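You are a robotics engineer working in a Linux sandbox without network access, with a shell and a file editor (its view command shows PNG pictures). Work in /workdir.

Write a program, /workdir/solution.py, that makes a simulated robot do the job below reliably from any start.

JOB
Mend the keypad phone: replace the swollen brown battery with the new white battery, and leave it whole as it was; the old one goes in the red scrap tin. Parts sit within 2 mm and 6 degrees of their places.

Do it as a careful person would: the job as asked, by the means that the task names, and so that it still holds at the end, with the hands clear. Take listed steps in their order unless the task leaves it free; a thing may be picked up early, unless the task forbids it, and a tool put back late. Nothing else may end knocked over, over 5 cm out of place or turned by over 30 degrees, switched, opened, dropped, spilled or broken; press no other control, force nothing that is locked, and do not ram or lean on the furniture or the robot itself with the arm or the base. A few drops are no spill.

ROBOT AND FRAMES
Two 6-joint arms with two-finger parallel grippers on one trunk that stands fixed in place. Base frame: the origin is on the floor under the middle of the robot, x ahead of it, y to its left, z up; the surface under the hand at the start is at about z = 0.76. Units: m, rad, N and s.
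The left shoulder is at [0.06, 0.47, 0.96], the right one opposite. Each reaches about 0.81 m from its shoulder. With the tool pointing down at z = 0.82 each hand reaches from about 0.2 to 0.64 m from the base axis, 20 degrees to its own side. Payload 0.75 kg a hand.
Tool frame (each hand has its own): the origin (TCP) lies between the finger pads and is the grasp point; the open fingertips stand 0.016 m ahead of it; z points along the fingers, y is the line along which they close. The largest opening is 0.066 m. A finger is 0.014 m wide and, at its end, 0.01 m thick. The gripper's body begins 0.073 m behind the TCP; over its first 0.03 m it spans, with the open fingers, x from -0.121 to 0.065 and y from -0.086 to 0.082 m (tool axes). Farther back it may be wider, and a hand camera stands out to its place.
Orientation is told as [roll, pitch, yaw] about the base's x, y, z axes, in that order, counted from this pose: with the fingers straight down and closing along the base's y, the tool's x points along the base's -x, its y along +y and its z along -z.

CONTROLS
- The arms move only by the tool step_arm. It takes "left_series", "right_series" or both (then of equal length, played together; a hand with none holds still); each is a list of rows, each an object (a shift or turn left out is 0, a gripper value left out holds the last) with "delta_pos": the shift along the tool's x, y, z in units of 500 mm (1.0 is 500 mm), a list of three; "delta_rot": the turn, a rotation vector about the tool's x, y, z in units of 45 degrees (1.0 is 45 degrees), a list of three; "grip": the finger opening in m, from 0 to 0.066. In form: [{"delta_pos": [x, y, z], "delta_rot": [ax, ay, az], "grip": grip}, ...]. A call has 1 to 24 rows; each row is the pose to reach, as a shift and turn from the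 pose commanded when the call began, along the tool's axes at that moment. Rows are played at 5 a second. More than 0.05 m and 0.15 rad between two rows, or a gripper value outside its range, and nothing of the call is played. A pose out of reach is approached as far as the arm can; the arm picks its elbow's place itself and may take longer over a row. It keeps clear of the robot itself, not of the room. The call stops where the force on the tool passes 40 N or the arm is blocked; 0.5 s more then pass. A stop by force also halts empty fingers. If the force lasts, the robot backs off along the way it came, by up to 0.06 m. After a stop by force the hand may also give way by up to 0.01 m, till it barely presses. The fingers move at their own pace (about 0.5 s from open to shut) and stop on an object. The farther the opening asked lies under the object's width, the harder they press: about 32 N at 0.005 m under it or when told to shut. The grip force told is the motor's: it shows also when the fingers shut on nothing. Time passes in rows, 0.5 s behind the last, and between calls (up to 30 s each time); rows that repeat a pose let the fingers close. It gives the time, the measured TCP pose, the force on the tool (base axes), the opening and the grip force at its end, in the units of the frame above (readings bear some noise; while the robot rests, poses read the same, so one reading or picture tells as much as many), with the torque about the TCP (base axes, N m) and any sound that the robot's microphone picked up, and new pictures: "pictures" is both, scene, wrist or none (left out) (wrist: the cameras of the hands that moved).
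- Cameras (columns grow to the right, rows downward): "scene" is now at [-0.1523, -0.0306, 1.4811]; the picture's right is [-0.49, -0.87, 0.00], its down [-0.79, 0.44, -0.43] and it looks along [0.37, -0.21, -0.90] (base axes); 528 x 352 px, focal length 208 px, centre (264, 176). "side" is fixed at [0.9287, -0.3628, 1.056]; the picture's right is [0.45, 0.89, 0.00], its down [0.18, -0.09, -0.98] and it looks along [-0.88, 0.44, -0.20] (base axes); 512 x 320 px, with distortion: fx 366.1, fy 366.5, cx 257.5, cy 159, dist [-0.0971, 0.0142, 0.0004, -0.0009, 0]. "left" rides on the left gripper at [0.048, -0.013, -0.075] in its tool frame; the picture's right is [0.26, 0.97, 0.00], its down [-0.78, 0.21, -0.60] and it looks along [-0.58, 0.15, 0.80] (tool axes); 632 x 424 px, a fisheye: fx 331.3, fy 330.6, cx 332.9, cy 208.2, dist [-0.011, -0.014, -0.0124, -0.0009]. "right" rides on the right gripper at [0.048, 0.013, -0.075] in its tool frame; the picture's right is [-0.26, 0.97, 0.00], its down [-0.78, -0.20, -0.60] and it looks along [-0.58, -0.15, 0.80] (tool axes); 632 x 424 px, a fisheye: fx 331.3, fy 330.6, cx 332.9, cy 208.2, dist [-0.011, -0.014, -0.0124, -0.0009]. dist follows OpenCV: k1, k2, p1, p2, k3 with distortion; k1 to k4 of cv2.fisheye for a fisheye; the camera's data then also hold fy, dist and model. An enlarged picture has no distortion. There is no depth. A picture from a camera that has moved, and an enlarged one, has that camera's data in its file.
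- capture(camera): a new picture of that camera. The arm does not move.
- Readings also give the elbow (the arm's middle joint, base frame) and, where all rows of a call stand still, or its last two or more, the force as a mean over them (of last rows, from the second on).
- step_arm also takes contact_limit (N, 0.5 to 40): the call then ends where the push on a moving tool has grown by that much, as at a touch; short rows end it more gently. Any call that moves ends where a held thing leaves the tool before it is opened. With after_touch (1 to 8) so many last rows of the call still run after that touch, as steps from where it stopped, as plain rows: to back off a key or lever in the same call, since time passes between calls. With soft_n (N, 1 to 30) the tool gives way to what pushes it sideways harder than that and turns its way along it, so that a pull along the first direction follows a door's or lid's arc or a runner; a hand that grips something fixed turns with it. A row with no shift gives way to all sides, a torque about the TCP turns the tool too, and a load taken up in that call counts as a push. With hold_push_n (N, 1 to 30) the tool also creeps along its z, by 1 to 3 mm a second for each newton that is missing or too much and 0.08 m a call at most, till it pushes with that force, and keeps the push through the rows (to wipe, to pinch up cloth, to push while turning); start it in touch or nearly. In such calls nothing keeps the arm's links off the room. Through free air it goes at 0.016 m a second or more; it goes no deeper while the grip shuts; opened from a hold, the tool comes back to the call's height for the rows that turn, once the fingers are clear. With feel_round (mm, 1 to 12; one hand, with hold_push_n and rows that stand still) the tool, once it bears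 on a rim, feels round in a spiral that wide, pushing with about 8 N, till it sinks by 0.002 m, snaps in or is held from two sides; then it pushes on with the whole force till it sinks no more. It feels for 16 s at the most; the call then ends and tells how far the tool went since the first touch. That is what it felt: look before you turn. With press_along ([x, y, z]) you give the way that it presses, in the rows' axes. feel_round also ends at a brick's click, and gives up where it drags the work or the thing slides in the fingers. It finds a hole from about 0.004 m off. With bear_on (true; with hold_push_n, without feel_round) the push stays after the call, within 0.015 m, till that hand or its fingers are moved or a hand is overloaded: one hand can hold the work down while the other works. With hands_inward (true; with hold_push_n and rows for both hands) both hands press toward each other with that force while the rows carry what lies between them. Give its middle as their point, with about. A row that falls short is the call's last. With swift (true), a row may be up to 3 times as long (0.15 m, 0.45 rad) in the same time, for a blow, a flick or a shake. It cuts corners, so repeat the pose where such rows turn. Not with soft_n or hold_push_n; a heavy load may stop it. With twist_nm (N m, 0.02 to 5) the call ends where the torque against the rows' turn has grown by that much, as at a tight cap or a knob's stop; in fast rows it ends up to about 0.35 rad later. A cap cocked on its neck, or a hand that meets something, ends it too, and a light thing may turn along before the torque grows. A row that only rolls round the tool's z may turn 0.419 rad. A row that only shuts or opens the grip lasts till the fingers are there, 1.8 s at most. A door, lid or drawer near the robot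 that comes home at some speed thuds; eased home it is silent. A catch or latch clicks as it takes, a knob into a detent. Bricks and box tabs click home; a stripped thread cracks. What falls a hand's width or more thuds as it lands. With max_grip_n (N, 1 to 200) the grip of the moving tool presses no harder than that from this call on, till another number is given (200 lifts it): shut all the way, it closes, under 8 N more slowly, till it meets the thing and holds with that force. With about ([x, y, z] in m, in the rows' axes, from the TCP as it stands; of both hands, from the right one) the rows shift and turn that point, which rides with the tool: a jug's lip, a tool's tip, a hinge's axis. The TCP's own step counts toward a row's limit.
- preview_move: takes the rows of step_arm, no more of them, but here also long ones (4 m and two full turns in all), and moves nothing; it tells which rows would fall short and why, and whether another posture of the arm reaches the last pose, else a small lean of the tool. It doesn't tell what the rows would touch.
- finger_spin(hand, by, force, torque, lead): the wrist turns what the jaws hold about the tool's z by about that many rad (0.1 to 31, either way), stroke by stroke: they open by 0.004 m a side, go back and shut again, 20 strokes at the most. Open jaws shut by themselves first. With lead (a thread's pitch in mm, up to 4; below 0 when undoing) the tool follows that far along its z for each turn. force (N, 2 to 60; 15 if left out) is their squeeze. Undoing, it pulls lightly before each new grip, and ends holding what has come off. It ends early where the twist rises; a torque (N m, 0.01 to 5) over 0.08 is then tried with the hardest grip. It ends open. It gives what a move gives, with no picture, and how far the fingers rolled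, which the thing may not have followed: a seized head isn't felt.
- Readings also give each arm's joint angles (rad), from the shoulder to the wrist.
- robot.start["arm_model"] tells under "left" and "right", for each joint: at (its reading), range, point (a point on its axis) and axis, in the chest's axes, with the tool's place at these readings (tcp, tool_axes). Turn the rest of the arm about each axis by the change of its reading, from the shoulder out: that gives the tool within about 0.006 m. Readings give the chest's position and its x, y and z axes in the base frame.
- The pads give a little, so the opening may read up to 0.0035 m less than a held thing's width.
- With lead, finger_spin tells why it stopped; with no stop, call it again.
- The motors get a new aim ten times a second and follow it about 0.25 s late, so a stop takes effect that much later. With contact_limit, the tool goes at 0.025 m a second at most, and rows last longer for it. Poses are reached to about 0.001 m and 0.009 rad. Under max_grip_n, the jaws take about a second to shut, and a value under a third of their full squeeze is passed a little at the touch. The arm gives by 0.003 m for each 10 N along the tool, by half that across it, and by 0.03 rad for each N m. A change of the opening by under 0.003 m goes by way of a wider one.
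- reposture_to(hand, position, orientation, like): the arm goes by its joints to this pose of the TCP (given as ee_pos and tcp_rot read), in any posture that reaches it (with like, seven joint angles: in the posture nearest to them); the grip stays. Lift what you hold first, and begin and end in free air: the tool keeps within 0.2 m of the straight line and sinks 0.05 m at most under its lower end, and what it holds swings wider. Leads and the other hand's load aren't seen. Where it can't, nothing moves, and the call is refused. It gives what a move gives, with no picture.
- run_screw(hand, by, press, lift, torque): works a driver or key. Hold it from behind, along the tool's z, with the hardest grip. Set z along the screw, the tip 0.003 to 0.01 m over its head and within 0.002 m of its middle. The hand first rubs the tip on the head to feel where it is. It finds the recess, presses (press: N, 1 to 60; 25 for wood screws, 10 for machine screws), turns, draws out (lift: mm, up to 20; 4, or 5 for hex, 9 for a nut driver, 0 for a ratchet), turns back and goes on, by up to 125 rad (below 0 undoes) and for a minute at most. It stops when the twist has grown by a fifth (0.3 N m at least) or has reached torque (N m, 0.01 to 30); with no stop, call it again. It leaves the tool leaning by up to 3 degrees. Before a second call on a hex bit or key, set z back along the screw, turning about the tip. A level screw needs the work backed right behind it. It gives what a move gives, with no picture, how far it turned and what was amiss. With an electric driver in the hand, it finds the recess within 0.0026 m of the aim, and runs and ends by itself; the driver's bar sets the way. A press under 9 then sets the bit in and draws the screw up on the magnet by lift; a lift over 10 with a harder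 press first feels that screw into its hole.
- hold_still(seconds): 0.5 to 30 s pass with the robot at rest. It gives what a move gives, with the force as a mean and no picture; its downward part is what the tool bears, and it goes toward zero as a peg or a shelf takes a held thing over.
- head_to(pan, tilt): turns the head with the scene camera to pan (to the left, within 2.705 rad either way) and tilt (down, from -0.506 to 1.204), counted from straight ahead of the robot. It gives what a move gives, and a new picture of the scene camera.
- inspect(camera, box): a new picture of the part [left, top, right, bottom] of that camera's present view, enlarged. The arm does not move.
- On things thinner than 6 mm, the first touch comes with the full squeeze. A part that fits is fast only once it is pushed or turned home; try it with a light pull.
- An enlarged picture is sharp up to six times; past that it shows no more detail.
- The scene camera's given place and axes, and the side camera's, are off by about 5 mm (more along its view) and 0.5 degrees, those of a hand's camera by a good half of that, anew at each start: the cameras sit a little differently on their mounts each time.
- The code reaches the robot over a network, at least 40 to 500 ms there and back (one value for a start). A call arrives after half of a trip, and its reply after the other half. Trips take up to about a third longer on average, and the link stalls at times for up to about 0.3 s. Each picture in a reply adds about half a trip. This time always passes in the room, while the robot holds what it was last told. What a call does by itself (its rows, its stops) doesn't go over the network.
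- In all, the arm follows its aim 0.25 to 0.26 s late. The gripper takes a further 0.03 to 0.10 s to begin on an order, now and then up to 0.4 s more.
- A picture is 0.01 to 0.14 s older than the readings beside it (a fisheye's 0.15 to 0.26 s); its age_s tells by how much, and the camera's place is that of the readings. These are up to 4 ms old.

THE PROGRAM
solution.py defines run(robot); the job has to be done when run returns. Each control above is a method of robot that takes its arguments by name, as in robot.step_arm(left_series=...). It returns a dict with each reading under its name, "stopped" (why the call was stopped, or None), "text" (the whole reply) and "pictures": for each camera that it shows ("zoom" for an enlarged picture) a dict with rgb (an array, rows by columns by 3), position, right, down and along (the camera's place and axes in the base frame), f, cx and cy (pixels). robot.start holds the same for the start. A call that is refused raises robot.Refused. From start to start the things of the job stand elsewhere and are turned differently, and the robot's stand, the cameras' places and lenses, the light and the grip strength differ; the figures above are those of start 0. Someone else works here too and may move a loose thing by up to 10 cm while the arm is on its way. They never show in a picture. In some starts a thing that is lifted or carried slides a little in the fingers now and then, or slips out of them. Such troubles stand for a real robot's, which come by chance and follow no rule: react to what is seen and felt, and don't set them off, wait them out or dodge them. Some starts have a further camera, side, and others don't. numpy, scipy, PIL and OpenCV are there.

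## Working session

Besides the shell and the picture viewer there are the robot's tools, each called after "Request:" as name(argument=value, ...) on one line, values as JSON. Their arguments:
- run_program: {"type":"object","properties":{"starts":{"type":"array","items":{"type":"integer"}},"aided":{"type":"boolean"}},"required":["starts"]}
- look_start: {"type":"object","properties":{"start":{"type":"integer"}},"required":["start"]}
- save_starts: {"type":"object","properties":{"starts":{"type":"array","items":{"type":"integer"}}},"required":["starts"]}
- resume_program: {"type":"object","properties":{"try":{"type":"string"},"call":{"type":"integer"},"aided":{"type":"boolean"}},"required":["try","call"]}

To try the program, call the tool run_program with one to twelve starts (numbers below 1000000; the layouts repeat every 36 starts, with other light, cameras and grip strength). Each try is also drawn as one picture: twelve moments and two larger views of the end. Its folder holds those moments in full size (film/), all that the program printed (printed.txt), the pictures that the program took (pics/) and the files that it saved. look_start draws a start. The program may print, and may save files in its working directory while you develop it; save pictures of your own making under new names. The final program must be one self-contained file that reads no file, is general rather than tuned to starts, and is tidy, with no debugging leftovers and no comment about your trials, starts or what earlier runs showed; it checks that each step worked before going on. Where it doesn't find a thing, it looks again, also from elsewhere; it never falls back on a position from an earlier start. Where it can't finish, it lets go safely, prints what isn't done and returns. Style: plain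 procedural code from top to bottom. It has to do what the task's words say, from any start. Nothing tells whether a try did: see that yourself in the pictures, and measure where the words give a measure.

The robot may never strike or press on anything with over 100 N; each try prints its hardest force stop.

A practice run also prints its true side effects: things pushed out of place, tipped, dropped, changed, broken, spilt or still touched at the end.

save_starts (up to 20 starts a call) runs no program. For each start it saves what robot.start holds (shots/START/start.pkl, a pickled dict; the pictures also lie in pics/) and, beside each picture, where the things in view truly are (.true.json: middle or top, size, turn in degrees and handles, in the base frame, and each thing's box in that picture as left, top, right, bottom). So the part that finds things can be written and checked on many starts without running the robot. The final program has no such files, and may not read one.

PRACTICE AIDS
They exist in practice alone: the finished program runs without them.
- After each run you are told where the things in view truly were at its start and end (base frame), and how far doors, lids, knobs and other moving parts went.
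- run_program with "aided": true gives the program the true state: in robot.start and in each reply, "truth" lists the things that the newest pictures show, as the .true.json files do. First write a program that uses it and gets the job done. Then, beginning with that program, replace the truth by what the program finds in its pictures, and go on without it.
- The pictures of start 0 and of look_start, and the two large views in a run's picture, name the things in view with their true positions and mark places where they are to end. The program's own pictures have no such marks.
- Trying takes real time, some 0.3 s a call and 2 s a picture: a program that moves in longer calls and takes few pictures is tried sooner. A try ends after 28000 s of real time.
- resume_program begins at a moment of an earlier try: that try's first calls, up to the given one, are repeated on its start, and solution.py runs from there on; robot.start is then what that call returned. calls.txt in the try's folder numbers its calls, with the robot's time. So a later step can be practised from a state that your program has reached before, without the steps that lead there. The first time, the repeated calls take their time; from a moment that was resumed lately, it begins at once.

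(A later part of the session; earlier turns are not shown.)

```bash
cd /workdir && cat a_do.py dev.py
```

```text
# ---------------------------------------------------------------- handling things

def tool_for(hand, T, place, height=0):
    """The tool's pose that puts the load, or the empty tool, at this height over a place given in the frame T."""
    return T @ raised(place, height) @ inv(hand['held'])


def come_over(robot, hand, thing, T, hold, place=np.eye(4), grip=WIDE):
    """Brings the empty hand over a place on a thing and looks. Notes how far the hand's view of the bench lies off the scene's."""
    hand['hold'] = hold
    move(robot, hand, raised(T @ place @ hold, HOVER), 0.035, grip)
    find_camera(robot, hand)
    found = look(robot, hand, thing, T, rough=True)
    hand['offset'] = frame(np.clip(found[:3, 3] - T[:3, 3], [-0.02, -0.02, -0.008], [0.02, 0.02, 0.008]))
    return found


def close_in(robot, hand, thing, T, place, stages, grip=None):
    """Lowers the hand toward a place on the thing, and looks again after each stage: a height, or several in a row."""
    for heights in stages:
        goals = np.array([tool_for(hand, T, place, height) for height in np.atleast_1d(heights)])
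        if leeway(hand, joints_for(hand, goals)).min() < 0:
            raise Setback(f"the {thing['name']} is too far off for the {hand['name']} arm")
        move(robot, hand, goals, 0.006, grip, learn=True)
        T = look(robot, hand, thing, T)
        log('   close', hand['name'], heights, gap(tool_for(hand, T, place, np.atleast_1d(heights)[-1]) @ frame(TIP), hand['pose'] @ frame(TIP)) * [1000, 1000, 1000, 57, 57, 57])  #D
    return T


def has_hold(hand, thing):
    return abs(hand['opening'] + 0.001 - span(thing, hand['hold'])) < 0.0035


def take(robot, hand, thing, spot, base, T, place=np.eye(4)):
    """Grips a thing that has this place on a base at T, or is that base itself. The spot is where it can be laid down."""
    hold, short = hand['hold'], 0
    for stages in [[0.028, 0.014, 0]] + [[(0.016, 0)]] * 5:
        T = close_in(robot, hand, base, T, place @ hold, stages, span(thing, hold) + SLACK)
        miss = gap(T @ place @ hold @ frame(TIP), hand['pose'] @ frame(TIP))
        if abs(miss[2]) < 0.0011 and np.hypot(*miss[:2]) < 0.0025 or max(miss[2] / 2, min(miss[2], short)) > 0.0035:
            break
        short = miss[2]
    if abs(miss[2]) > 0.0025:
        raise Setback(f"the fingers do not get down to the {thing['name']}")
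    set_grip(robot, hand, span(thing, hold) - 0.012, max_grip_n=thing['squeeze'])
    if not has_hold(hand, thing):
        raise Setback(f"the fingers missed the {thing['name']}")
    hand.update(load=thing, held=inv(hold), spot=spot)
    return T


def check_load(robot, hand):
    """Looks at what was lifted, and makes sure that the phone has not come along with its cover."""
    if hand['load'] is not COVER:
        return peer(robot, hand)
    pic = peer(robot, hand, apply(hand['pose'] @ hand['held'], corners(WHOLE)))
    if track(pic, dict(edges=head_edges), hand['pose'] @ hand['held'], (0.002, 0.02))[1] > 0.8:
        hand['spot'] = None
        raise Setback('the phone hangs on its cover')


def lift(robot, hand):
    move(robot, hand, raised(hand['pose'], 0.02), 0.003)
    check_load(robot, hand)


def pick_up(robot, hand, thing, T, hold, spot):
    found = come_over(robot, hand, thing, T, hold)
    if abs(swing(T, found)) > 0.4 or not near(T, found, 1, 0.15) and hold_strain(hand, thing, frame(T[:3, 3], found[:3, :3]), hold) > UNFIT:
        raise Setback(f"the {thing['name']} lies otherwise than it seemed")
    take(robot, hand, thing, spot, thing, found)
    lift(robot, hand)


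def height_over_table(hand, tool):
    """How high the load's lowest corner is with the tool at this pose."""
    return apply(tool @ hand['held'], corners(hand['load']))[:, 2].min() - TABLE - hand['offset'][2, 3]


def carry(robot, hand, goal):
    """Takes the load over its goal, low but clear of the phone and the tin."""
    ends = hand['pose'], goal @ hand['hold']
    way = apply(inv(hand['offset'] @ PLACES['tin']), np.linspace(*((end @ hand['held'])[:3, 3] for end in ends), 30))
    to_tin = np.linalg.norm(np.maximum(np.abs(way[:, :2]) - TIN['box'][1:3], 0), axis=1).min()
    height = 0.042 if to_tin < np.linalg.norm(corners(hand['load']), axis=1).max() + 0.012 else 0.028
    move(robot, hand, [raised(end, height - height_over_table(hand, end)) for end in ends], 0.02)


def release(robot, hand):
    thing = hand['load']
    PLACES[thing['name']] = hand['pose'] @ hand['held']
    hand.update(load=None, held=np.eye(4))
    set_grip(robot, hand, span(thing, hand['hold']) + SLACK)


def lower(robot, hand):
    """Lowers the load till the soft arm is held up by what bears it, eases off and lets go."""
    landed = raised(hand['pose'], -height_over_table(hand, hand['pose']))
    try:
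        for depth in (0.008, 0.014, 0.02):
            move(robot, hand, raised(landed, -depth), 0.004)
            log('   lag', depth, 1000 * (hand['pose'][2, 3] - landed[2, 3] + depth), LOG[-1][2][hand['name'] + '_contact_force'])  #D
            if hand['pose'][2, 3] - landed[2, 3] + depth > 0.006:
                break
        move(robot, hand, hand['pose'])
    finally:
        release(robot, hand)


def lay_down(robot, hand):
    """Lays the load on its spot or, if the way there has failed before, where it is."""
    spot, hand['spot'] = hand['spot'], None
    if spot is not None:
        carry(robot, hand, hand['offset'] @ spot)
    lower(robot, hand)


def clear_hands(robot):
    """Lays down what a hand still holds, and parks both."""
    for hand in sorted(HANDS.values(), key=lambda hand: hand['load'] is not None):
        if hand['load'] and has_hold(hand, hand['load']):
            lay_down(robot, hand)
        elif hand['load']:
            release(robot, hand)
        park(robot, hand)


def put_aside(robot, view, thing, T, goal, anywhere=True):
    """Lays a thing on a free spot from which it can be taken to its goal."""
    clear_hands(robot)
    hand, hold, spot, _ = plan_carry(view, thing, T, goal[None], anywhere, direct=False)
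    pick_up(robot, hand, thing, T, hold, spot)
    lay_down(robot, hand)


def seat(robot, hand, form, phone, place):
    """Sets the load into its place on the phone, from a height at which it is just clear of it, and lets go.
    Each new push allows for the drift of those before."""
    carry(robot, hand, phone @ place)
    peer(robot, hand)
    drifts = []
    for k in range(14):
        phone = close_in(robot, hand, form, phone, place, [(CLEAR + 0.014, CLEAR)])
        miss = gap(phone @ raised(place, CLEAR), hand['pose'] @ hand['held'])
        if np.hypot(*miss[:2]) < 0.0012 + 0.0002 * k and abs(miss[2]) < 0.002 and len(drifts) < 6:
            allowance = np.clip(0.5 * sum(drifts, np.zeros(3)), -0.003, 0.003) * [1, 1, 0]
            move(robot, hand, frame(-allowance) @ tool_for(hand, phone, place, -0.0015), 0.0025)
            phone = look(robot, hand, form, phone)
            log('   seated', mm(inv(phone @ place) @ hand['pose'] @ hand['held']))  #D
            if near(hand['pose'] @ hand['held'], phone @ place, 0.0025, 0.05):
                return release(robot, hand)
            drifts.append(gap(phone @ place, hand['pose'] @ hand['held'])[:3])
    raise Setback(f"the {hand['load']['name']} does not go into its place")


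def install(robot, view, thing, T, form, phone, place):
    """Takes a loose part to its place on the phone or, if it cannot go there at once, to a spot from which it can."""
    hand, hold, spot, goal = plan_carry(view, thing, T, (phone @ place)[None], direct=not lies_on(phone, thing, T))
    if goal is None:
        pick_up(robot, hand, thing, T, hold, spot)
        return lay_down(robot, hand)
    # The part will hide some of the phone, so the empty hand sights it first.
    phone = come_over(robot, hand, form, phone, hold, place)
    pick_up(robot, hand, thing, T, hold, spot)
    seat(robot, hand, form, phone, place)


def sight(robot, thing, phone):
    """Brings the best placed hand over the phone, and gives it with the pose at which it sees a thing there."""
    for _, hand, hold in ways_to_hold(NEW, phone):
        return hand, come_over(robot, hand, thing, phone, hold)
    raise Setback('the phone is out of reach')


def is_closed(robot, hand, phone, slack):
    return sits(robot, hand, phone, head_edges, cover_edges, np.eye(4), slack)


# ---------------------------------------------------------------- the job
# Each step begins with a look at the bench, does what is next to do, and tells whether all of it was done.

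def pull_cover(robot, view, T, worker, hold, holder, lean):
    """One hand holds the phone down by its head while the other pulls the cover off."""
    spot = plan_stop(view, COVER, T, [(0, worker, hold)], T[None])[3]
    log('   worker', worker['name'], hd(hold), 'holder', mm(lean @ frame(R=DOWN))[3:], 'spot', mm(spot)[[0, 1, 5]])  #D
    pinned = close_in(robot, holder, WHOLE, come_over(robot, holder, WHOLE, T, lean), lean, [0.028, 0.013], 0)
    move(robot, worker, raised(T @ hold, HOVER) @ frame([0, 0, -0.06]), 0.035)
    found = take(robot, worker, COVER, spot, WHOLE, come_over(robot, worker, WHOLE, T, hold, grip=span(COVER, hold) + SLACK))
    PLACES.setdefault('home', T)
    pinned = look(robot, holder, WHOLE, pinned)
    move(robot, holder, pinned @ lean, 0.003)
    press(robot, holder, pinned @ lean, [0, 0, -20], 6)
    move(robot, worker, found @ frame([0, 0, 0.012]) @ hold, 0.0015)
    move(robot, worker, found @ frame([-0.012, 0, 0.022]) @ hold, 0.004)
    press(robot, holder, pinned @ lean, [0, 0, 0])
    park(robot, holder)
    check_load(robot, worker)
    lay_down(robot, worker)


def open_phone(robot, view):
    form, phone = find(robot, view, [WHOLE, WITH_OLD], 0.55)
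    if form is WITH_OLD or 'cover' in PLACES or any(hand['failed'] for hand in HANDS.values()):
        PLACES.setdefault('cover', phone)
        cover = find_part(robot, view, COVER)
        if form is WITH_OLD and not lies_on(phone, COVER, cover):
            if near(phone, PLACES.get('home', phone), 0.02, 0.2):
                PLACES.pop('home', None)
            return True
        if form is WITH_OLD or not is_closed(robot, *sight(robot, COVER, phone), 0.002):
            return put_aside(robot, view, COVER, cover, phone)
        clear_hands(robot)
    cost, *plan = plan_opening(phone[None], 0)
    log('   plan opening', cost)  #D
    if cost > 0.9:
        shifted, *shift = plan_shift(view, phone)
        log('   plan shift', shifted, *[mm(s)[[0, 1, 5]] for s in shift[2:]])  #D
        if shifted + 0.3 < cost:
            hand, hold, spot = shift
            pick_up(robot, hand, WHOLE, phone, hold, spot)
            PLACES.setdefault('home', phone)
            return lay_down(robot, hand)
    if not plan:
        raise Setback('the phone is out of reach')
    pull_cover(robot, view, *plan)


def scrap(robot, view, T, phone=None):
    """Takes the old battery from T, which may be in the bay of a phone, to the tin."""
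    tin = PLACES['tin']
    if (np.abs((inv(tin) @ T)[:2, 3]) < [0.048, 0.033]).all():
        return True
    goals = np.array([tin @ level([x, 0, -0.0185], yaw) for x in (-0.012, 0, 0.012) for yaw in np.arange(16) * np.pi / 8])
    hand, hold, spot, goal = plan_carry(view, OLD, T, goals, anywhere=phone is None or not near(T, phone @ BAY, 0.005, 0.3))
    if 'old battery' in PLACES:
        pick_up(robot, hand, OLD, T, hold, spot)
    else:
        take(robot, hand, OLD, spot, WITH_OLD, come_over(robot, hand, WITH_OLD, phone, hold, BAY), BAY)
        lift(robot, hand)
    if goal is None:
        return lay_down(robot, hand)
    carry(robot, hand, hand['offset'] @ goal)
    close_in(robot, hand, TIN, look(robot, hand, TIN, hand['offset'] @ tin, rough=True), inv(tin) @ goal, [0.025])
    lower(robot, hand)


def scrap_loose_battery(robot, view):
    return scrap(robot, view, find_part(robot, view, OLD))


def scrap_old_battery(robot, view):
    form, phone = find(robot, view, [WITH_OLD, EMPTY], 0.65)
    return scrap_loose_battery(robot, view) if form is EMPTY else scrap(robot, view, find_in_bay(OLD, phone), phone)


def fit_new_battery(robot, view):
    form, phone = find(robot, view, [EMPTY, WITH_NEW], 0.72)
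    in_bay = find_in_bay(NEW, phone)
    if form is WITH_NEW:
        if sits(robot, *sight(robot, dict(WITH_NEW, edges=phone_edges), phone), phone_edges, face_edges, BAY, 0.0016):
            return True
        clear_hands(robot)
    T = find_part(robot, view, NEW)
    if form is WITH_NEW and near(T, in_bay, 0.02, 4):
        return put_aside(robot, view, NEW, in_bay, phone @ BAY, anywhere=not near(in_bay, phone @ BAY, 0.005, 0.3))
    install(robot, view, NEW, T, EMPTY, phone, BAY)


def press_cover(robot, hand, phone):
    """Presses the cover home with the shut fingertips. Tells whether it is flush, and has snapped in or had the hardest press."""
    tips = touching([0, 0, 0], hand['hold'][:3, :3] @ DOWN)
    for force in (10, 17, 24):
        set_grip(robot, hand, 0)
        phone = close_in(robot, hand, WHOLE, phone, tips, [(0.04, 0.026), 0.013])
        move(robot, hand, phone @ tips, 0.004)
        press(robot, hand, phone @ tips, [0, 0, -force])
        log('   press', force, tip_in(hand, phone), LOG[-1][2][hand['name'] + '_contact_force'])  #D
        move(robot, hand, raised(phone @ tips, 0.025), 0.005)
        sounds = ' '.join(HEARD)
        if is_closed(robot, hand, phone, 0.0015) and (sounds.rfind('snap') > sounds.rfind('pop') or force > 20):
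            return True


def put_phone_back(robot, view, phone):
    home = PLACES.get('home', phone)
    if near(phone, home, 0.025, 0.25):
        return True
    clear_hands(robot)
    hand, hold, spot, goal = plan_carry(view, WHOLE, phone, home[None], anywhere=False)
    pick_up(robot, hand, WHOLE, phone, hold, spot if goal is None else goal)
    lay_down(robot, hand)


def close_phone(robot, view):
    form, phone = find(robot, view, [WITH_NEW, WHOLE], 0.55)
    cover = find_part(robot, view, COVER)
    if form is WITH_NEW:
        return install(robot, view, COVER, cover, WITH_NEW, phone, frame([-0.0009, 0, 0]))
    hand, found = sight(robot, COVER, phone)
    if is_closed(robot, hand, found, 0.003):
        return press_cover(robot, hand, found) and put_phone_back(robot, view, phone)
    clear_hands(robot)
    put_aside(robot, view, COVER, find_part(robot, view, COVER), phone)


STEPS = [(open_phone, 'taking the cover off'), (scrap_old_battery, 'putting the old battery in the tin'),
         (fit_new_battery, 'fitting the new battery'), (close_phone, 'leaving the phone closed and in its place'),
         (scrap_loose_battery, 'making sure that the old battery is still in the tin')]


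def run(robot):
    set_up(robot)
    done, tries = 0, 0
    while done < len(STEPS) and tries < 16:
        log(STEPS[done][0].__name__, 'call', len(LOG) - 1)  #D
        tries += 1
        try:
            clear_hands(robot)
            if STEPS[done][0](robot, survey(robot)):
                done, tries = done + 1, 0
        except (Setback, robot.Refused) as setback:
            log('SETBACK', setback)  #D
            print(f'Setback: {setback}')
            for hand in HANDS.values():
                hand.update(bias=np.zeros(6), failed=hand['failed'] + [hand['hold']] * (not hand['parked']))
        for hand in HANDS.values():
            hand['failed'] *= tries > 0
    for _ in range(4):
        try:
            clear_hands(robot)
        except (Setback, robot.Refused) as setback:
            print(f'Setback: {setback}')
    print('Not done: ' + ', '.join(name for _, name in STEPS[done:]) if done < len(STEPS) else 'The phone is mended.')


import pickle, atexit
np.set_printoptions(suppress=True, linewidth=200, precision=2)
LOG=[]; SEEN=[]; VIEWS=[]; MOVES=[]
OUT=open('out.txt','a') if 'NOOUT' not in globals() else None
def log(*a): print(*[round(float(v),3) if isinstance(v,(float,np.floating)) else v for v in a],file=OUT,flush=True)
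def pack(pic): return dict({k:v for k,v in pic.items() if k not in('colours','free','rgb')},png=cv2.imencode('.png',pic['rgb'])[1])
def unpack(pic): return dict(pic,rgb=cv2.imdecode(pic['png'],1))
class Rec:
    def __init__(s,robot): s.r=robot; s.start=robot.start; s.Refused=robot.Refused; LOG.append(('start',{},robot.start,{})); s.truth={t['name']:t for t in robot.start.get('truth',[])}
    def __getattr__(s,n):
        f=getattr(s.r,n)
        def g(**k):
            c={h:{a:(b['name'] if a=='load' and b else b) for a,b in v.items()} for h,v in HANDS.items()}
            o=f(**k); LOG.append((n,k,dict(o,pictures={a:pack(b) for a,b in o.get('pictures',{}).items() if k.get('camera')=='scene' or n=='head_to'}),c))
            s.truth.update({t['name']:t for t in o.get('truth',[])})
            x=extra(o)
            if x and n not in('inspect','capture','head_to'): log('   call',len(LOG)-1,n,x[:250])
            if k.get('camera')=='scene':
                for t in o.get('truth',[]):
                    if t['name'] in('black keypad phone','teal battery cover','new white battery','swollen brown battery','red scrap tin'): log('      truth',t['name'],t['centre'],(t['yaw']+270)%360-180,t['tilt'])
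            return o
        return g
KEEP=('clock','left_','right_','chest','head pan','left joints allow','right joints allow')
def extra(r): return ' | '.join(l for l in r['text'].split('\n') if not l.startswith(KEEP))
def true_frame(robot,name,z):
    t=robot.truth[name]; return frame([*t['centre'][:2],z],turn([0,0,np.radians(t['yaw']+90)]))
def mm(T): return np.r_[T[:3,3]*1000,np.degrees(turn_of(T[:3,:3]))]
def tip_in(hand,T): return mm(inv(T)@hand['pose']@frame(TIP,DOWN))
def draw(pic,edges,T,k=1,im=None):
    if im is None: im=cv2.resize(pic['rgb'],None,fx=k,fy=k,interpolation=cv2.INTER_CUBIC)
    L=inv(pic['place'])@T; E=edges(inv(L)[:3,3]); u=pixels(pic,apply(L,E[:,:3])); uv=(u+0.5)*k-0.5
    f,n,s=edge_steps(pic,L,E,2); ok=(np.abs(((u-f)*n).sum(1))<1)&(s>0.024); fr=sample(pic['free'],u[None])[0]>0.99
    for p,o,v in zip(uv,ok,fr):
        if np.abs(p).max()<5000: cv2.circle(im,(int(round(p[0]*16)),int(round(p[1]*16))),22,((0,255,0) if o else (255,0,0)) if v else (0,0,255),-1,cv2.LINE_AA,4)
    return im
def model_name(thing): return next((k for k in('COVER','NEW','OLD','TIN','EMPTY','WITH_OLD','WITH_NEW','WHOLE') if globals()[k] is thing),'other')
def seen(pic,thing,guess,T,share):
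    if OUT is None: return
    n=len(SEEN); SEEN.append(dict(pic=pack(pic),free=np.packbits(pic['free']>0.5),name=model_name(thing),guess=guess,T=T,share=share,call=len(LOG)-1))
    log('   seen',n,'call',len(LOG)-1,model_name(thing),float(share),'d',mm(inv(guess)@T))
    cv2.imwrite('seen%03d.jpg'%n,draw(pic,thing['edges'],T)[...,::-1],[1,88])
def dump():
    pickle.dump(LOG,open('log.pkl','wb')); pickle.dump(SEEN,open('seen.pkl','wb')); pickle.dump(VIEWS,open('views.pkl','wb')); pickle.dump(MOVES,open('moves.pkl','wb'))
def hd(hold):
    R=hold[:3,:3]@DOWN; f=R[1,1]<0; x=apply(hold,TIP[None])[0,0]; return '%s%+.2f'%('E' if abs(R[1,1])<0.5 else 'F' if f else 'n',np.arcsin(-R[2,0]))+('' if abs(x)<1e-4 else '@%.0f'%(1000*x))
if 'run' in globals():
    job=run
    def run(robot):
        try: job(Rec(robot))
        finally: dump()
```

```bash
cd /workdir && cat sm.sh ot.sh; ./sm.sh runs/041_* 2>&1 | cut -c1-900; grep -v "spy\|truth" runs/041_start48/out.txt | cut -c1-200 | head -150
```

```text
#!/bin/sh
# one-line story of each run
for r in "$@"; do echo "== $r"; grep "^[a-zS]\|heard\|plan \|left the tool\|force on" runs/$r/out.txt | grep -v "^eye\|call .* stopped in" | sed 's/  */ /g; s/step_arm //g; s/ call / /; s/\[[^]]*\]//g; s/^ plan / /; s/open_phone/OPEN/; s/scrap_old_battery/SCRAP/; s/fit_new_battery/FIT/; s/close_phone/CLOSE/; s/heard: //; s/ battery//; s/right /R/g; s/left /L/g' | cut -c1-90 | head -60 | awk '{printf "%s;", $0} END {print ""}'; done
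#!/bin/sh
# ot.sh run from to : compact log
grep -v "TIN 0\| 0.02 \|truth red\|^eye" runs/$1/out.txt | sed -n "$2,$3p" | cut -c1-${4:-135}
== runs/041_start38
grep: runs/runs/041_start38/out.txt: No such file or directory

== runs/041_start39
grep: runs/runs/041_start39/out.txt: No such file or directory

== runs/041_start41
grep: runs/runs/041_start41/out.txt: No such file or directory

== runs/041_start43
grep: runs/runs/041_start43/out.txt: No such file or directory

== runs/041_start44
grep: runs/runs/041_start44/out.txt: No such file or directory

== runs/041_start45
grep: runs/runs/041_start45/out.txt: No such file or directory

== runs/041_start46
grep: runs/runs/041_start46/out.txt: No such file or directory

== runs/041_start48
grep: runs/runs/041_start48/out.txt: No such file or directory

== runs/041_start51
grep: runs/runs/041_start51/out.txt: No such file or directory

== runs/041_start52
grep: runs/runs/041_start52/out.txt: No such file or directory

== runs/041_start53
grep: runs/runs/041_start53/out.txt: No such file or directory

== runs/041_start55
grep: runs/runs/041_start55/out.txt: No such file or directory

open_phone call 0
eye left [-0.87 -1.91  1.57  0.05 -0.01 -0.04] 1.0
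eye right [ 1.99  3.3   0.56 -0.07 -0.01  0.14] 1.0
   plan opening 100
   plan shift 1.073 [410.  -0.  69.]
   seen 0 call 10 WHOLE 0.989 d [ 5.3  -2.21 -0.87  4.74  2.96 -4.45]
   seen 1 call 12 WHOLE 0.994 d [ 3.58 -0.26  2.23  0.19 -0.62  0.14]
   close right 0.028 [-5.3  -2.43 -5.08 -0.46  0.71 -0.01]
   seen 2 call 14 WHOLE 0.956 d [ 0.65 -1.02  0.12 -0.04 -0.09 -0.11]
   close right 0.014 [-0.18  0.74 -1.31 -0.12  0.26  0.07]
   seen 3 call 16 WHOLE 0.951 d [ 0.38 -1.19 -1.    0.01 -0.04 -0.04]
   close right 0 [-1.76  0.96 -0.35  0.    0.17  0.11]
   seen 4 call 19 WHOLE 0.952 d [ 1.18 -0.57  0.11 -0.2  -0.32  0.52]
   lag 0.008 11.351 [3.4, 4.9, 7.5]
open_phone call 23
   plan opening 0.358
   worker right F+0.45 holder [-14.13  34.11 -43.48] spot [500.   -60.    94.98]
   seen 5 call 30 WHOLE 0.916 d [  5.97 -11.09   6.19   0.83   2.45   4.82]
   seen 6 call 32 WHOLE 1.0 d [ 0.94 -0.54  0.26  0.36 -0.04 -0.08]
   close left 0.028 [-1.2  -2.26 -1.71  0.03 -0.06 -0.08]
   seen 7 call 34 WHOLE 0.935 d [ 1.31 -1.21 -0.57  0.23  0.1   0.18]
   close left 0.013 [-2.33  1.03  0.43  0.22 -0.07 -0.18]
   seen 8 call 37 WHOLE 0.928 d [ -0.12 -11.34   1.7    5.05  -0.97  -3.75]
   seen 9 call 39 WHOLE 0.964 d [ 2.39 -0.7   2.64  0.18 -0.45  0.11]
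   close right 0.028 [-3.48 -0.53  0.48 -0.05  0.09 -0.01]
   seen 10 call 41 WHOLE 0.979 d [ 0.09 -2.53  0.56  0.03 -0.32 -0.07]
   close right 0.014 [-1.18  0.99  0.99 -0.24 -0.23  0.08]
   seen 11 call 43 WHOLE 0.962 d [-0.86 -1.67 -0.4   0.18  0.02 -0.2 ]
   close right 0 [-1.17 -0.68 -0.7  -0.25  0.12 -0.01]
   seen 12 call 45 WHOLE 0.809 d [-0.14  0.75  0.42  0.02  0.2  -0.15]
   seen 13 call 45 WHOLE 0.787 d [-0.14  0.73  0.37  0.05  0.28 -0.14]
   call 47 step_arm heard: pop
   seen 14 call 54 COVER 0.96 d [ 0.8   0.06  0.28  0.07 -0.44 -0.14]
   seen 15 call 54 other 0.242 d [ 0.03 -2.61  0.32 -0.09 -0.15 -0.31]
letgo cover 0.119
SETBACK practice drop
open_phone call 56
   plan cover stop 3.084 left n+0.45 [455. 150.  69.]
   seen 16 call 64 COVER 0.919 d [ 2.95 -2.71 11.84 12.3  -2.52  7.37]
SETBACK the cover lies otherwise than it seemed
open_phone call 64
   plan cover stop 4.32 right F+0.30@-24 [290.   150.    92.55]
   seen 17 call 71 COVER 0.93 d [ 2.6  -4.28 16.25  6.18 -4.7  -1.23]
   seen 18 call 73 COVER 0.779 d [ 3.35 -1.39  4.71 -0.14 -0.25 -0.01]
   seen 19 call 73 COVER 0.895 d [ 3.52 -1.23  5.07 -1.92 -0.23 -0.02]
   close right 0.028 [-3.49 -1.82 -4.18 -0.26  0.28  0.01]
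   seen 20 call 75 COVER 0.851 d [-0.58 -0.73 -0.63 -0.22 -0.05  0.07]
   close right 0.014 [-1.86  0.93  2.96  0.03  0.4   0.18]
   seen 21 call 77 COVER 0.876 d [-0.42 -2.55  0.48 -0.22 -0.39 -0.26]
   close right 0 [-0.18 -0.01  1.32 -0.22  0.41  0.21]
   seen 22 call 79 COVER 0.897 d [ 0.43 -0.21  0.95 -0.18 -0.2  -0.  ]
   close right (0.016, 0) [ 1.56 -0.76  1.47 -0.09 -0.01  0.09]
   seen 23 call 81 COVER 0.908 d [-0.15 -0.22 -0.94 -0.16 -0.01  0.03]
   close right (0.016, 0) [ 0.34 -0.09  1.18  0.02 -0.18 -0.12]
   seen 24 call 83 COVER 0.939 d [-0.28  0.33 -0.2  -0.08  0.02 -0.1 ]
   close right (0.016, 0) [-0.82  1.44  1.11  0.22  0.07 -0.15]
   seen 25 call 85 COVER 0.897 d [ 0.75  0.85  0.34 -0.09 -0.08  0.06]
   close right (0.016, 0) [ 1.03 -0.36  0.98  0.19  0.08 -0.11]
   seen 26 call 88 COVER 0.934 d [-0.52  0.2  -1.06 -1.63  0.7   0.21]
   seen 27 call 88 other 0.0 d [0. 0. 0. 0. 0. 0.]
letgo cover 0.241
SETBACK practice drop
open_phone call 90
   seen 28 call 99 COVER 0.774 d [-2.77  1.27  1.81 16.76 -1.53  2.86]
   seen 29 call 101 other 0.094 d [-2.98  0.1  -2.28 -0.    0.21  0.  ]
   seen 30 call 101 other 0.887 d [ 0.32 -1.24  0.12  0.56  0.45  0.48]
   sits [ 0.32 -1.24  0.12  0.56  0.45  0.48] 0.094 0.887
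   plan cover stop 3.048 left n+0.15 [395.   150.    21.44]
   seen 31 call 106 COVER 0.871 d [  3.08   1.88   9.2  -18.64   2.93   1.36]
   seen 32 call 108 COVER 0.71 d [ 3.41 -1.16 -1.28 -0.32  0.    0.13]
   seen 33 call 108 COVER 0.774 d [ 3.44 -1.08 -0.83 -0.78  0.72  0.08]
   close left 0.028 [-0.44 -1.75 -0.54  0.21  0.26  0.13]
   seen 34 call 110 COVER 0.75 d [ 0.91  0.24 -0.58 -0.16 -0.   -0.08]
   seen 35 call 110 COVER 0.79 d [ 0.92  0.27 -0.44 -0.36  0.23 -0.11]
   close left 0.014 [-1.   -0.71 -0.59  0.11  0.25  0.12]
   seen 36 call 112 COVER 0.847 d [-0.51 -0.49 -0.14 -0.12  0.09 -0.01]
   close left 0 [-1.12 -1.8   7.55 -0.52 -0.31 -0.23]
SETBACK the fingers do not get down to the cover
open_phone call 112
   seen 37 call 120 COVER 0.815 d [-2.67  2.08  2.69 16.7  -1.36  2.83]
   seen 38 call 122 other 0.0 d [0. 0. 0. 0. 0. 0.]
   seen 39 call 122 other 0.887 d [-2.84 -1.   -2.05  0.65 -0.12  0.57]
   sits [-2.84 -1.   -2.05  0.65 -0.12  0.57] 0 0.887
   plan cover stop 3.333 left F-0.00 [365.  150.  154.5]
   seen 40 call 128 COVER 0.882 d [ 3.93  0.71  7.94  1.92 -2.14  2.34]
   seen 41 call 130 COVER 0.855 d [ 1.7  -0.35  0.08 -0.11  0.07  0.3 ]
   close left 0.028 [-0.94  0.07 -1.31  0.46  0.03 -0.29]
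   seen 42 call 132 COVER 0.879 d [-0.12 -0.67 -0.18 -0.17  0.13 -0.12]
   close left 0.014 [ 0.66  0.39  1.36  0.39 -0.02 -0.01]
   seen 43 call 134 COVER 0.815 d [-0.08 -1.12 -0.14 -0.29  0.34 -0.06]
   seen 44 call 134 COVER 0.831 d [-0.08 -1.09 -0.19 -0.6   0.38 -0.06]
   close left 0 [ 0.86 -2.62  6.27 -0.09 -0.15 -0.46]
   seen 45 call 136 COVER 0.855 d [-0.07  0.59  0.44 -0.12 -0.14  0.13]
   close left (0.016, 0) [ 0.52  0.74  6.26 -0.1  -0.33 -0.86]
SETBACK the fingers do not get down to the cover
open_phone call 136
   seen 46 call 144 COVER 0.879 d [-3.13  2.2   1.84 16.86 -1.72  2.73]
   seen 47 call 146 other 0.0 d [0. 0. 0. 0. 0. 0.]
   seen 48 call 146 other 0.871 d [-3.18 -0.9  -1.56  0.39  0.25  0.3 ]
   sits [-3.18 -0.9  -1.56  0.39  0.25  0.3 ] 0 0.871
   plan cover stop 3.267 left n+0.15 [380.  165.  112.5]
   seen 49 call 151 COVER 0.831 d [ 4.67 -0.58  8.79  1.01  1.47  0.01]
   seen 50 call 153 COVER 0.702 d [ 2.06 -1.54 -1.17 -0.38 -0.48  0.14]
   seen 51 call 153 COVER 0.766 d [ 2.01 -1.39 -1.21 -2.11 -0.56  0.08]
   close left 0.028 [-0.52  1.02  0.03 -0.19  0.43 -0.32]
   seen 52 call 155 COVER 0.758 d [ 0.19 -0.81  0.28 -0.42 -0.42 -0.  ]
   seen 53 call 155 COVER 0.79 d [ 0.18 -0.68  0.39 -1.81 -0.15  0.02]
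   close left 0.014 [ 1.16  2.08  0.78 -0.37  0.35 -0.06]
   seen 54 call 157 COVER 0.798 d [-0.25  0.63 -0.24 -0.42 -0.09 -0.06]
   seen 55 call 157 COVER 0.79 d [-0.25  0.73 -0.07 -1.5   0.32 -0.05]
   close left 0 [ 0.86 -2.18  6.64 -0.47  0.06 -0.27]
   seen 56 call 159 COVER 0.695 d [-0.58 -0.43  0.16 -0.26  0.02  0.74]
   seen 57 call 159 COVER 0.748 d [-0.58 -0.35  0.31 -1.13  0.41  0.76]
   close left (0.016, 0) [ 2.01 -1.43  6.77 -0.24 -0.28 -0.45]
SETBACK the fingers do not get down to the cover
open_phone call 159
   seen 58 call 167 COVER 0.815 d [-3.    2.51  2.06 16.78 -1.39  3.74]
   seen 59 call 169 other 0.066 d [-2.61 -0.36 -2.41  0.01  0.21 -0.04]
   seen 60 call 169 other 0.863 d [-0.06 -0.28  0.99  0.66 -0.57  0.48]
   sits [-0.06 -0.28  0.99  0.66 -0.57  0.48] 0.066 0.863
   plan cover stop 3.729 left F-0.00 [365.   150.   155.15]
   seen 61 call 175 COVER 0.82 d [ 4.5   1.07  8.18  1.05 -1.6   2.55]
   seen 62 call 177 COVER 0.823 d [ 0.32 -0.44  1.03 -0.17  0.13  0.24]
   close left 0.028 [-0.35 -0.18  0.04  0.47  0.13 -0.47]
   seen 63 call 179 COVER 0.863 d [ 1.35 -0.57 -1.51 -0.14 -0.02  0.01]
   close left 0.014 [ 0.58  0.23  2.53  0.54  0.27 -0.19]
   seen 64 call 181 COVER 0.823 d [ 0.08 -0.6   0.16 -0.28  0.09  0.06]
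   close left 0 [ 0.86 -1.1   6.12 -0.22 -0.17  0.24]
   seen 65 call 183 COVER 0.782 d [-0.31  0.41  0.15 -0.18  0.09  0.02]
   seen 66 call 183 COVER 0.782 d [-0.31  0.42  0.14 -0.28  0.1   0.02]
   close left (0.016, 0) [ 1.75 -2.18  6.3  -0.37 -0.14 -0.25]
SETBACK the fingers do not get down to the cover
open_phone call 183
   seen 67 call 190 COVER 0.847 d [ 0.69  2.3   4.96 12.39  0.83 -4.23]
   seen 68 call 192 other 0.142 d [ 1.05 -1.29  0.5  -0.   -0.04 -0.13]
   seen 69 call 192 other 0.863 d [ 5.11  2.21 -6.44  1.2   0.92 -0.83]
   sits [ 5.11  2.21 -6.44  1.2   0.92 -0.83] 0.142 0.863
   plan cover stop 3.555 right F+0.15 [440. -90. 180.]
   seen 70 call 196 COVER 0.861 d [-7.32  0.65  5.45  4.91 -2.06 -8.79]
   seen 71 call 198 COVER 0.798 d [-0.29 -2.53 -1.1  -0.54  0.53  0.03]
   seen 72 call 198 COVER 0.815 d [-0.26 -2.47 -1.12 -1.11  0.71  0.04]
   close right 0.028 [-2.05 -2.19 -5.83  0.05  0.55  0.1 ]
   seen 73 call 200 COVER 0.806 d [ 0.3  -0.49  0.9  -0.15  0.08 -0.04]
   seen 74 call 200 COVER 0.798 d [ 0.31 -0.47  0.92 -0.35  0.09 -0.04]
   close right 0.014 [-0.03  0.82  5.94  0.31 -0.18  0.3 ]
   seen 75 call 202 COVER 0.758 d [-0.68 -1.43 -0.48 -0.14  0.12 -0.23]
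   seen 76 call 202 COVER 0.766 d [-0.68 -1.42 -0.48 -0.22  0.12 -0.24]
   close right 0 [-0.37  3.35  6.25  0.77  0.06  0.21]
   seen 77 call 204 COVER 0.774 d [ 0.13  0.38 -0.29 -0.11  0.04 -0.06]
   seen 78 call 204 COVER 0.766 d [ 0.13  0.39 -0.29 -0.2   0.04 -0.07]
```

```bash
cd /workdir && grep "truth.*cover\|truth.*phone\|SETBACK\|plan cover" runs/041_start48/out.txt | cut -c1-150 | uniq | head -70; ls runs/041_start48 runs/041_start48/film | head -40; cat mont.py
```

```text
      truth black keypad phone [0.471, -0.179, 0.768] 26.0 0
      truth teal battery cover [0.454, -0.187, 0.772] 26.0 0
      truth black keypad phone [0.422, 0.028, 0.768] 74.0 0
      truth teal battery cover [0.417, 0.01, 0.772] 74.0 0
SETBACK practice drop
      truth black keypad phone [0.419, 0.031, 0.768] 74.0 0
      truth teal battery cover [0.426, -0.008, 0.773] 74.0 14
   plan cover stop 3.084 left n+0.45 [455. 150.  69.]
SETBACK the cover lies otherwise than it seemed
      truth black keypad phone [0.419, 0.031, 0.768] 74.0 0
      truth teal battery cover [0.426, -0.008, 0.773] 74.0 14
   plan cover stop 4.32 right F+0.30@-24 [290.   150.    92.55]
SETBACK practice drop
      truth black keypad phone [0.419, 0.031, 0.768] 74.0 0
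      truth teal battery cover [0.385, 0.04, 0.773] 86.0 21
   plan cover stop 3.048 left n+0.15 [395.   150.    21.44]
SETBACK the fingers do not get down to the cover
      truth black keypad phone [0.419, 0.031, 0.768] 74.0 0
      truth teal battery cover [0.385, 0.04, 0.773] 86.0 21
   plan cover stop 3.333 left F-0.00 [365.  150.  154.5]
SETBACK the fingers do not get down to the cover
      truth black keypad phone [0.419, 0.031, 0.768] 74.0 0
      truth teal battery cover [0.385, 0.04, 0.773] 86.0 21
   plan cover stop 3.267 left n+0.15 [380.  165.  112.5]
SETBACK the fingers do not get down to the cover
      truth black keypad phone [0.419, 0.031, 0.768] 74.0 0
      truth teal battery cover [0.386, 0.04, 0.773] 87.0 21
   plan cover stop 3.729 left F-0.00 [365.   150.   155.15]
SETBACK the fingers do not get down to the cover
      truth black keypad phone [0.419, 0.031, 0.768] 74.0 0
      truth teal battery cover [0.386, 0.04, 0.773] 87.0 21
   plan cover stop 3.555 right F+0.15 [440. -90. 180.]
SETBACK the fingers do not get down to the cover
      truth black keypad phone [0.419, 0.031, 0.768] 74.0 0
      truth teal battery cover [0.386, 0.04, 0.773] 87.0 21
   plan cover stop 3.918 left F-0.30 [395. 150. 180.]
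SETBACK the left arm stopped short: stopped in row 7 (left hand): the force on the tool passed its limit at 40 N (the readings are from after the stop
      truth black keypad phone [0.419, 0.031, 0.768] 74.0 0
      truth teal battery cover [0.387, 0.04, 0.774] 88.0 21
   plan cover stop 3.785 right F+0.15 [440. -90. 180.]
SETBACK the fingers do not get down to the cover
      truth black keypad phone [0.419, 0.031, 0.768] 74.0 0
      truth teal battery cover [0.387, 0.04, 0.774] 88.0 21
   plan cover stop 4.183 left F-0.30 [395. 150. 180.]
SETBACK the fingers do not get down to the cover
      truth black keypad phone [0.419, 0.031, 0.768] 74.0 0
      truth teal battery cover [0.388, 0.04, 0.774] 87.0 23
   plan cover stop 4.656 right n-0.15 [440. -90. 177.]
SETBACK the fingers do not get down to the cover
      truth black keypad phone [0.419, 0.031, 0.768] 74.0 0
      truth teal battery cover [0.389, 0.04, 0.774] 87.0 23
   plan cover stop 4.011 left n+0.15 [365.  150.  112.5]
SETBACK the fingers do not get down to the cover
      truth black keypad phone [0.419, 0.031, 0.768] 74.0 0
      truth teal battery cover [0.389, 0.04, 0.774] 87.0 23
   plan cover stop 4.444 right F+0.15 [ 440.    -90.   -179.97]
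SETBACK the fingers do not get down to the cover
      truth black keypad phone [0.419, 0.031, 0.768] 74.0 0
      truth teal battery cover [0.389, 0.04, 0.774] 88.0 23
   plan cover stop 4.217 left F-0.00 [365.  150.  157.5]
SETBACK the fingers do not get down to the cover
runs/041_start48:
calls.txt
film
film.png
log.pkl
moves.pkl
out.txt
pics
printed.txt
seen.pkl
seen000.jpg
seen001.jpg
seen002.jpg
seen003.jpg
seen004.jpg
seen005.jpg
seen006.jpg
seen007.jpg
seen008.jpg
seen009.jpg
seen010.jpg
seen011.jpg
seen012.jpg
seen013.jpg
seen014.jpg
seen015.jpg
seen016.jpg
seen017.jpg
seen018.jpg
seen019.jpg
seen020.jpg
seen021.jpg
seen022.jpg
seen023.jpg
seen024.jpg
seen025.jpg
seen026.jpg
seen027.jpg
seen028.jpg
seen029.jpg
import sys,cv2,numpy as np,glob,os
def mont(files,out,cols=2,scale=1.0):
    ims=[]
    for f in files:
        im=cv2.imread(f) if isinstance(f,str) else f
        if scale!=1: im=cv2.resize(im,None,fx=scale,fy=scale,interpolation=cv2.INTER_AREA if scale<1 else cv2.INTER_CUBIC)
        im=im.copy()
        if isinstance(f,str): cv2.putText(im,os.path.basename(f)[:-4],(3,14),0,0.45,(0,255,255),1)
        ims.append(im)
    H=max(i.shape[0] for i in ims);W=max(i.shape[1] for i in ims)
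    rows=(len(ims)+cols-1)//cols
    m=np.zeros((rows*H,cols*W,3),np.uint8)
    for k,i in enumerate(ims): m[k//cols*H:k//cols*H+i.shape[0],k%cols*W:k%cols*W+i.shape[1]]=i
    cv2.imwrite(out,m)
if __name__=='__main__':
    mont(sys.argv[3:],'pics/m.png',int(sys.argv[1]),float(sys.argv[2]))
```

```bash
cd /workdir && python3 mont.py 3 0.8 runs/041_start48/seen028.jpg runs/041_start48/seen031.jpg runs/041_start48/seen036.jpg runs/041_start48/seen040.jpg runs/041_start48/seen045.jpg runs/041_start48/seen078.jpg
```

```text
(no output)
```

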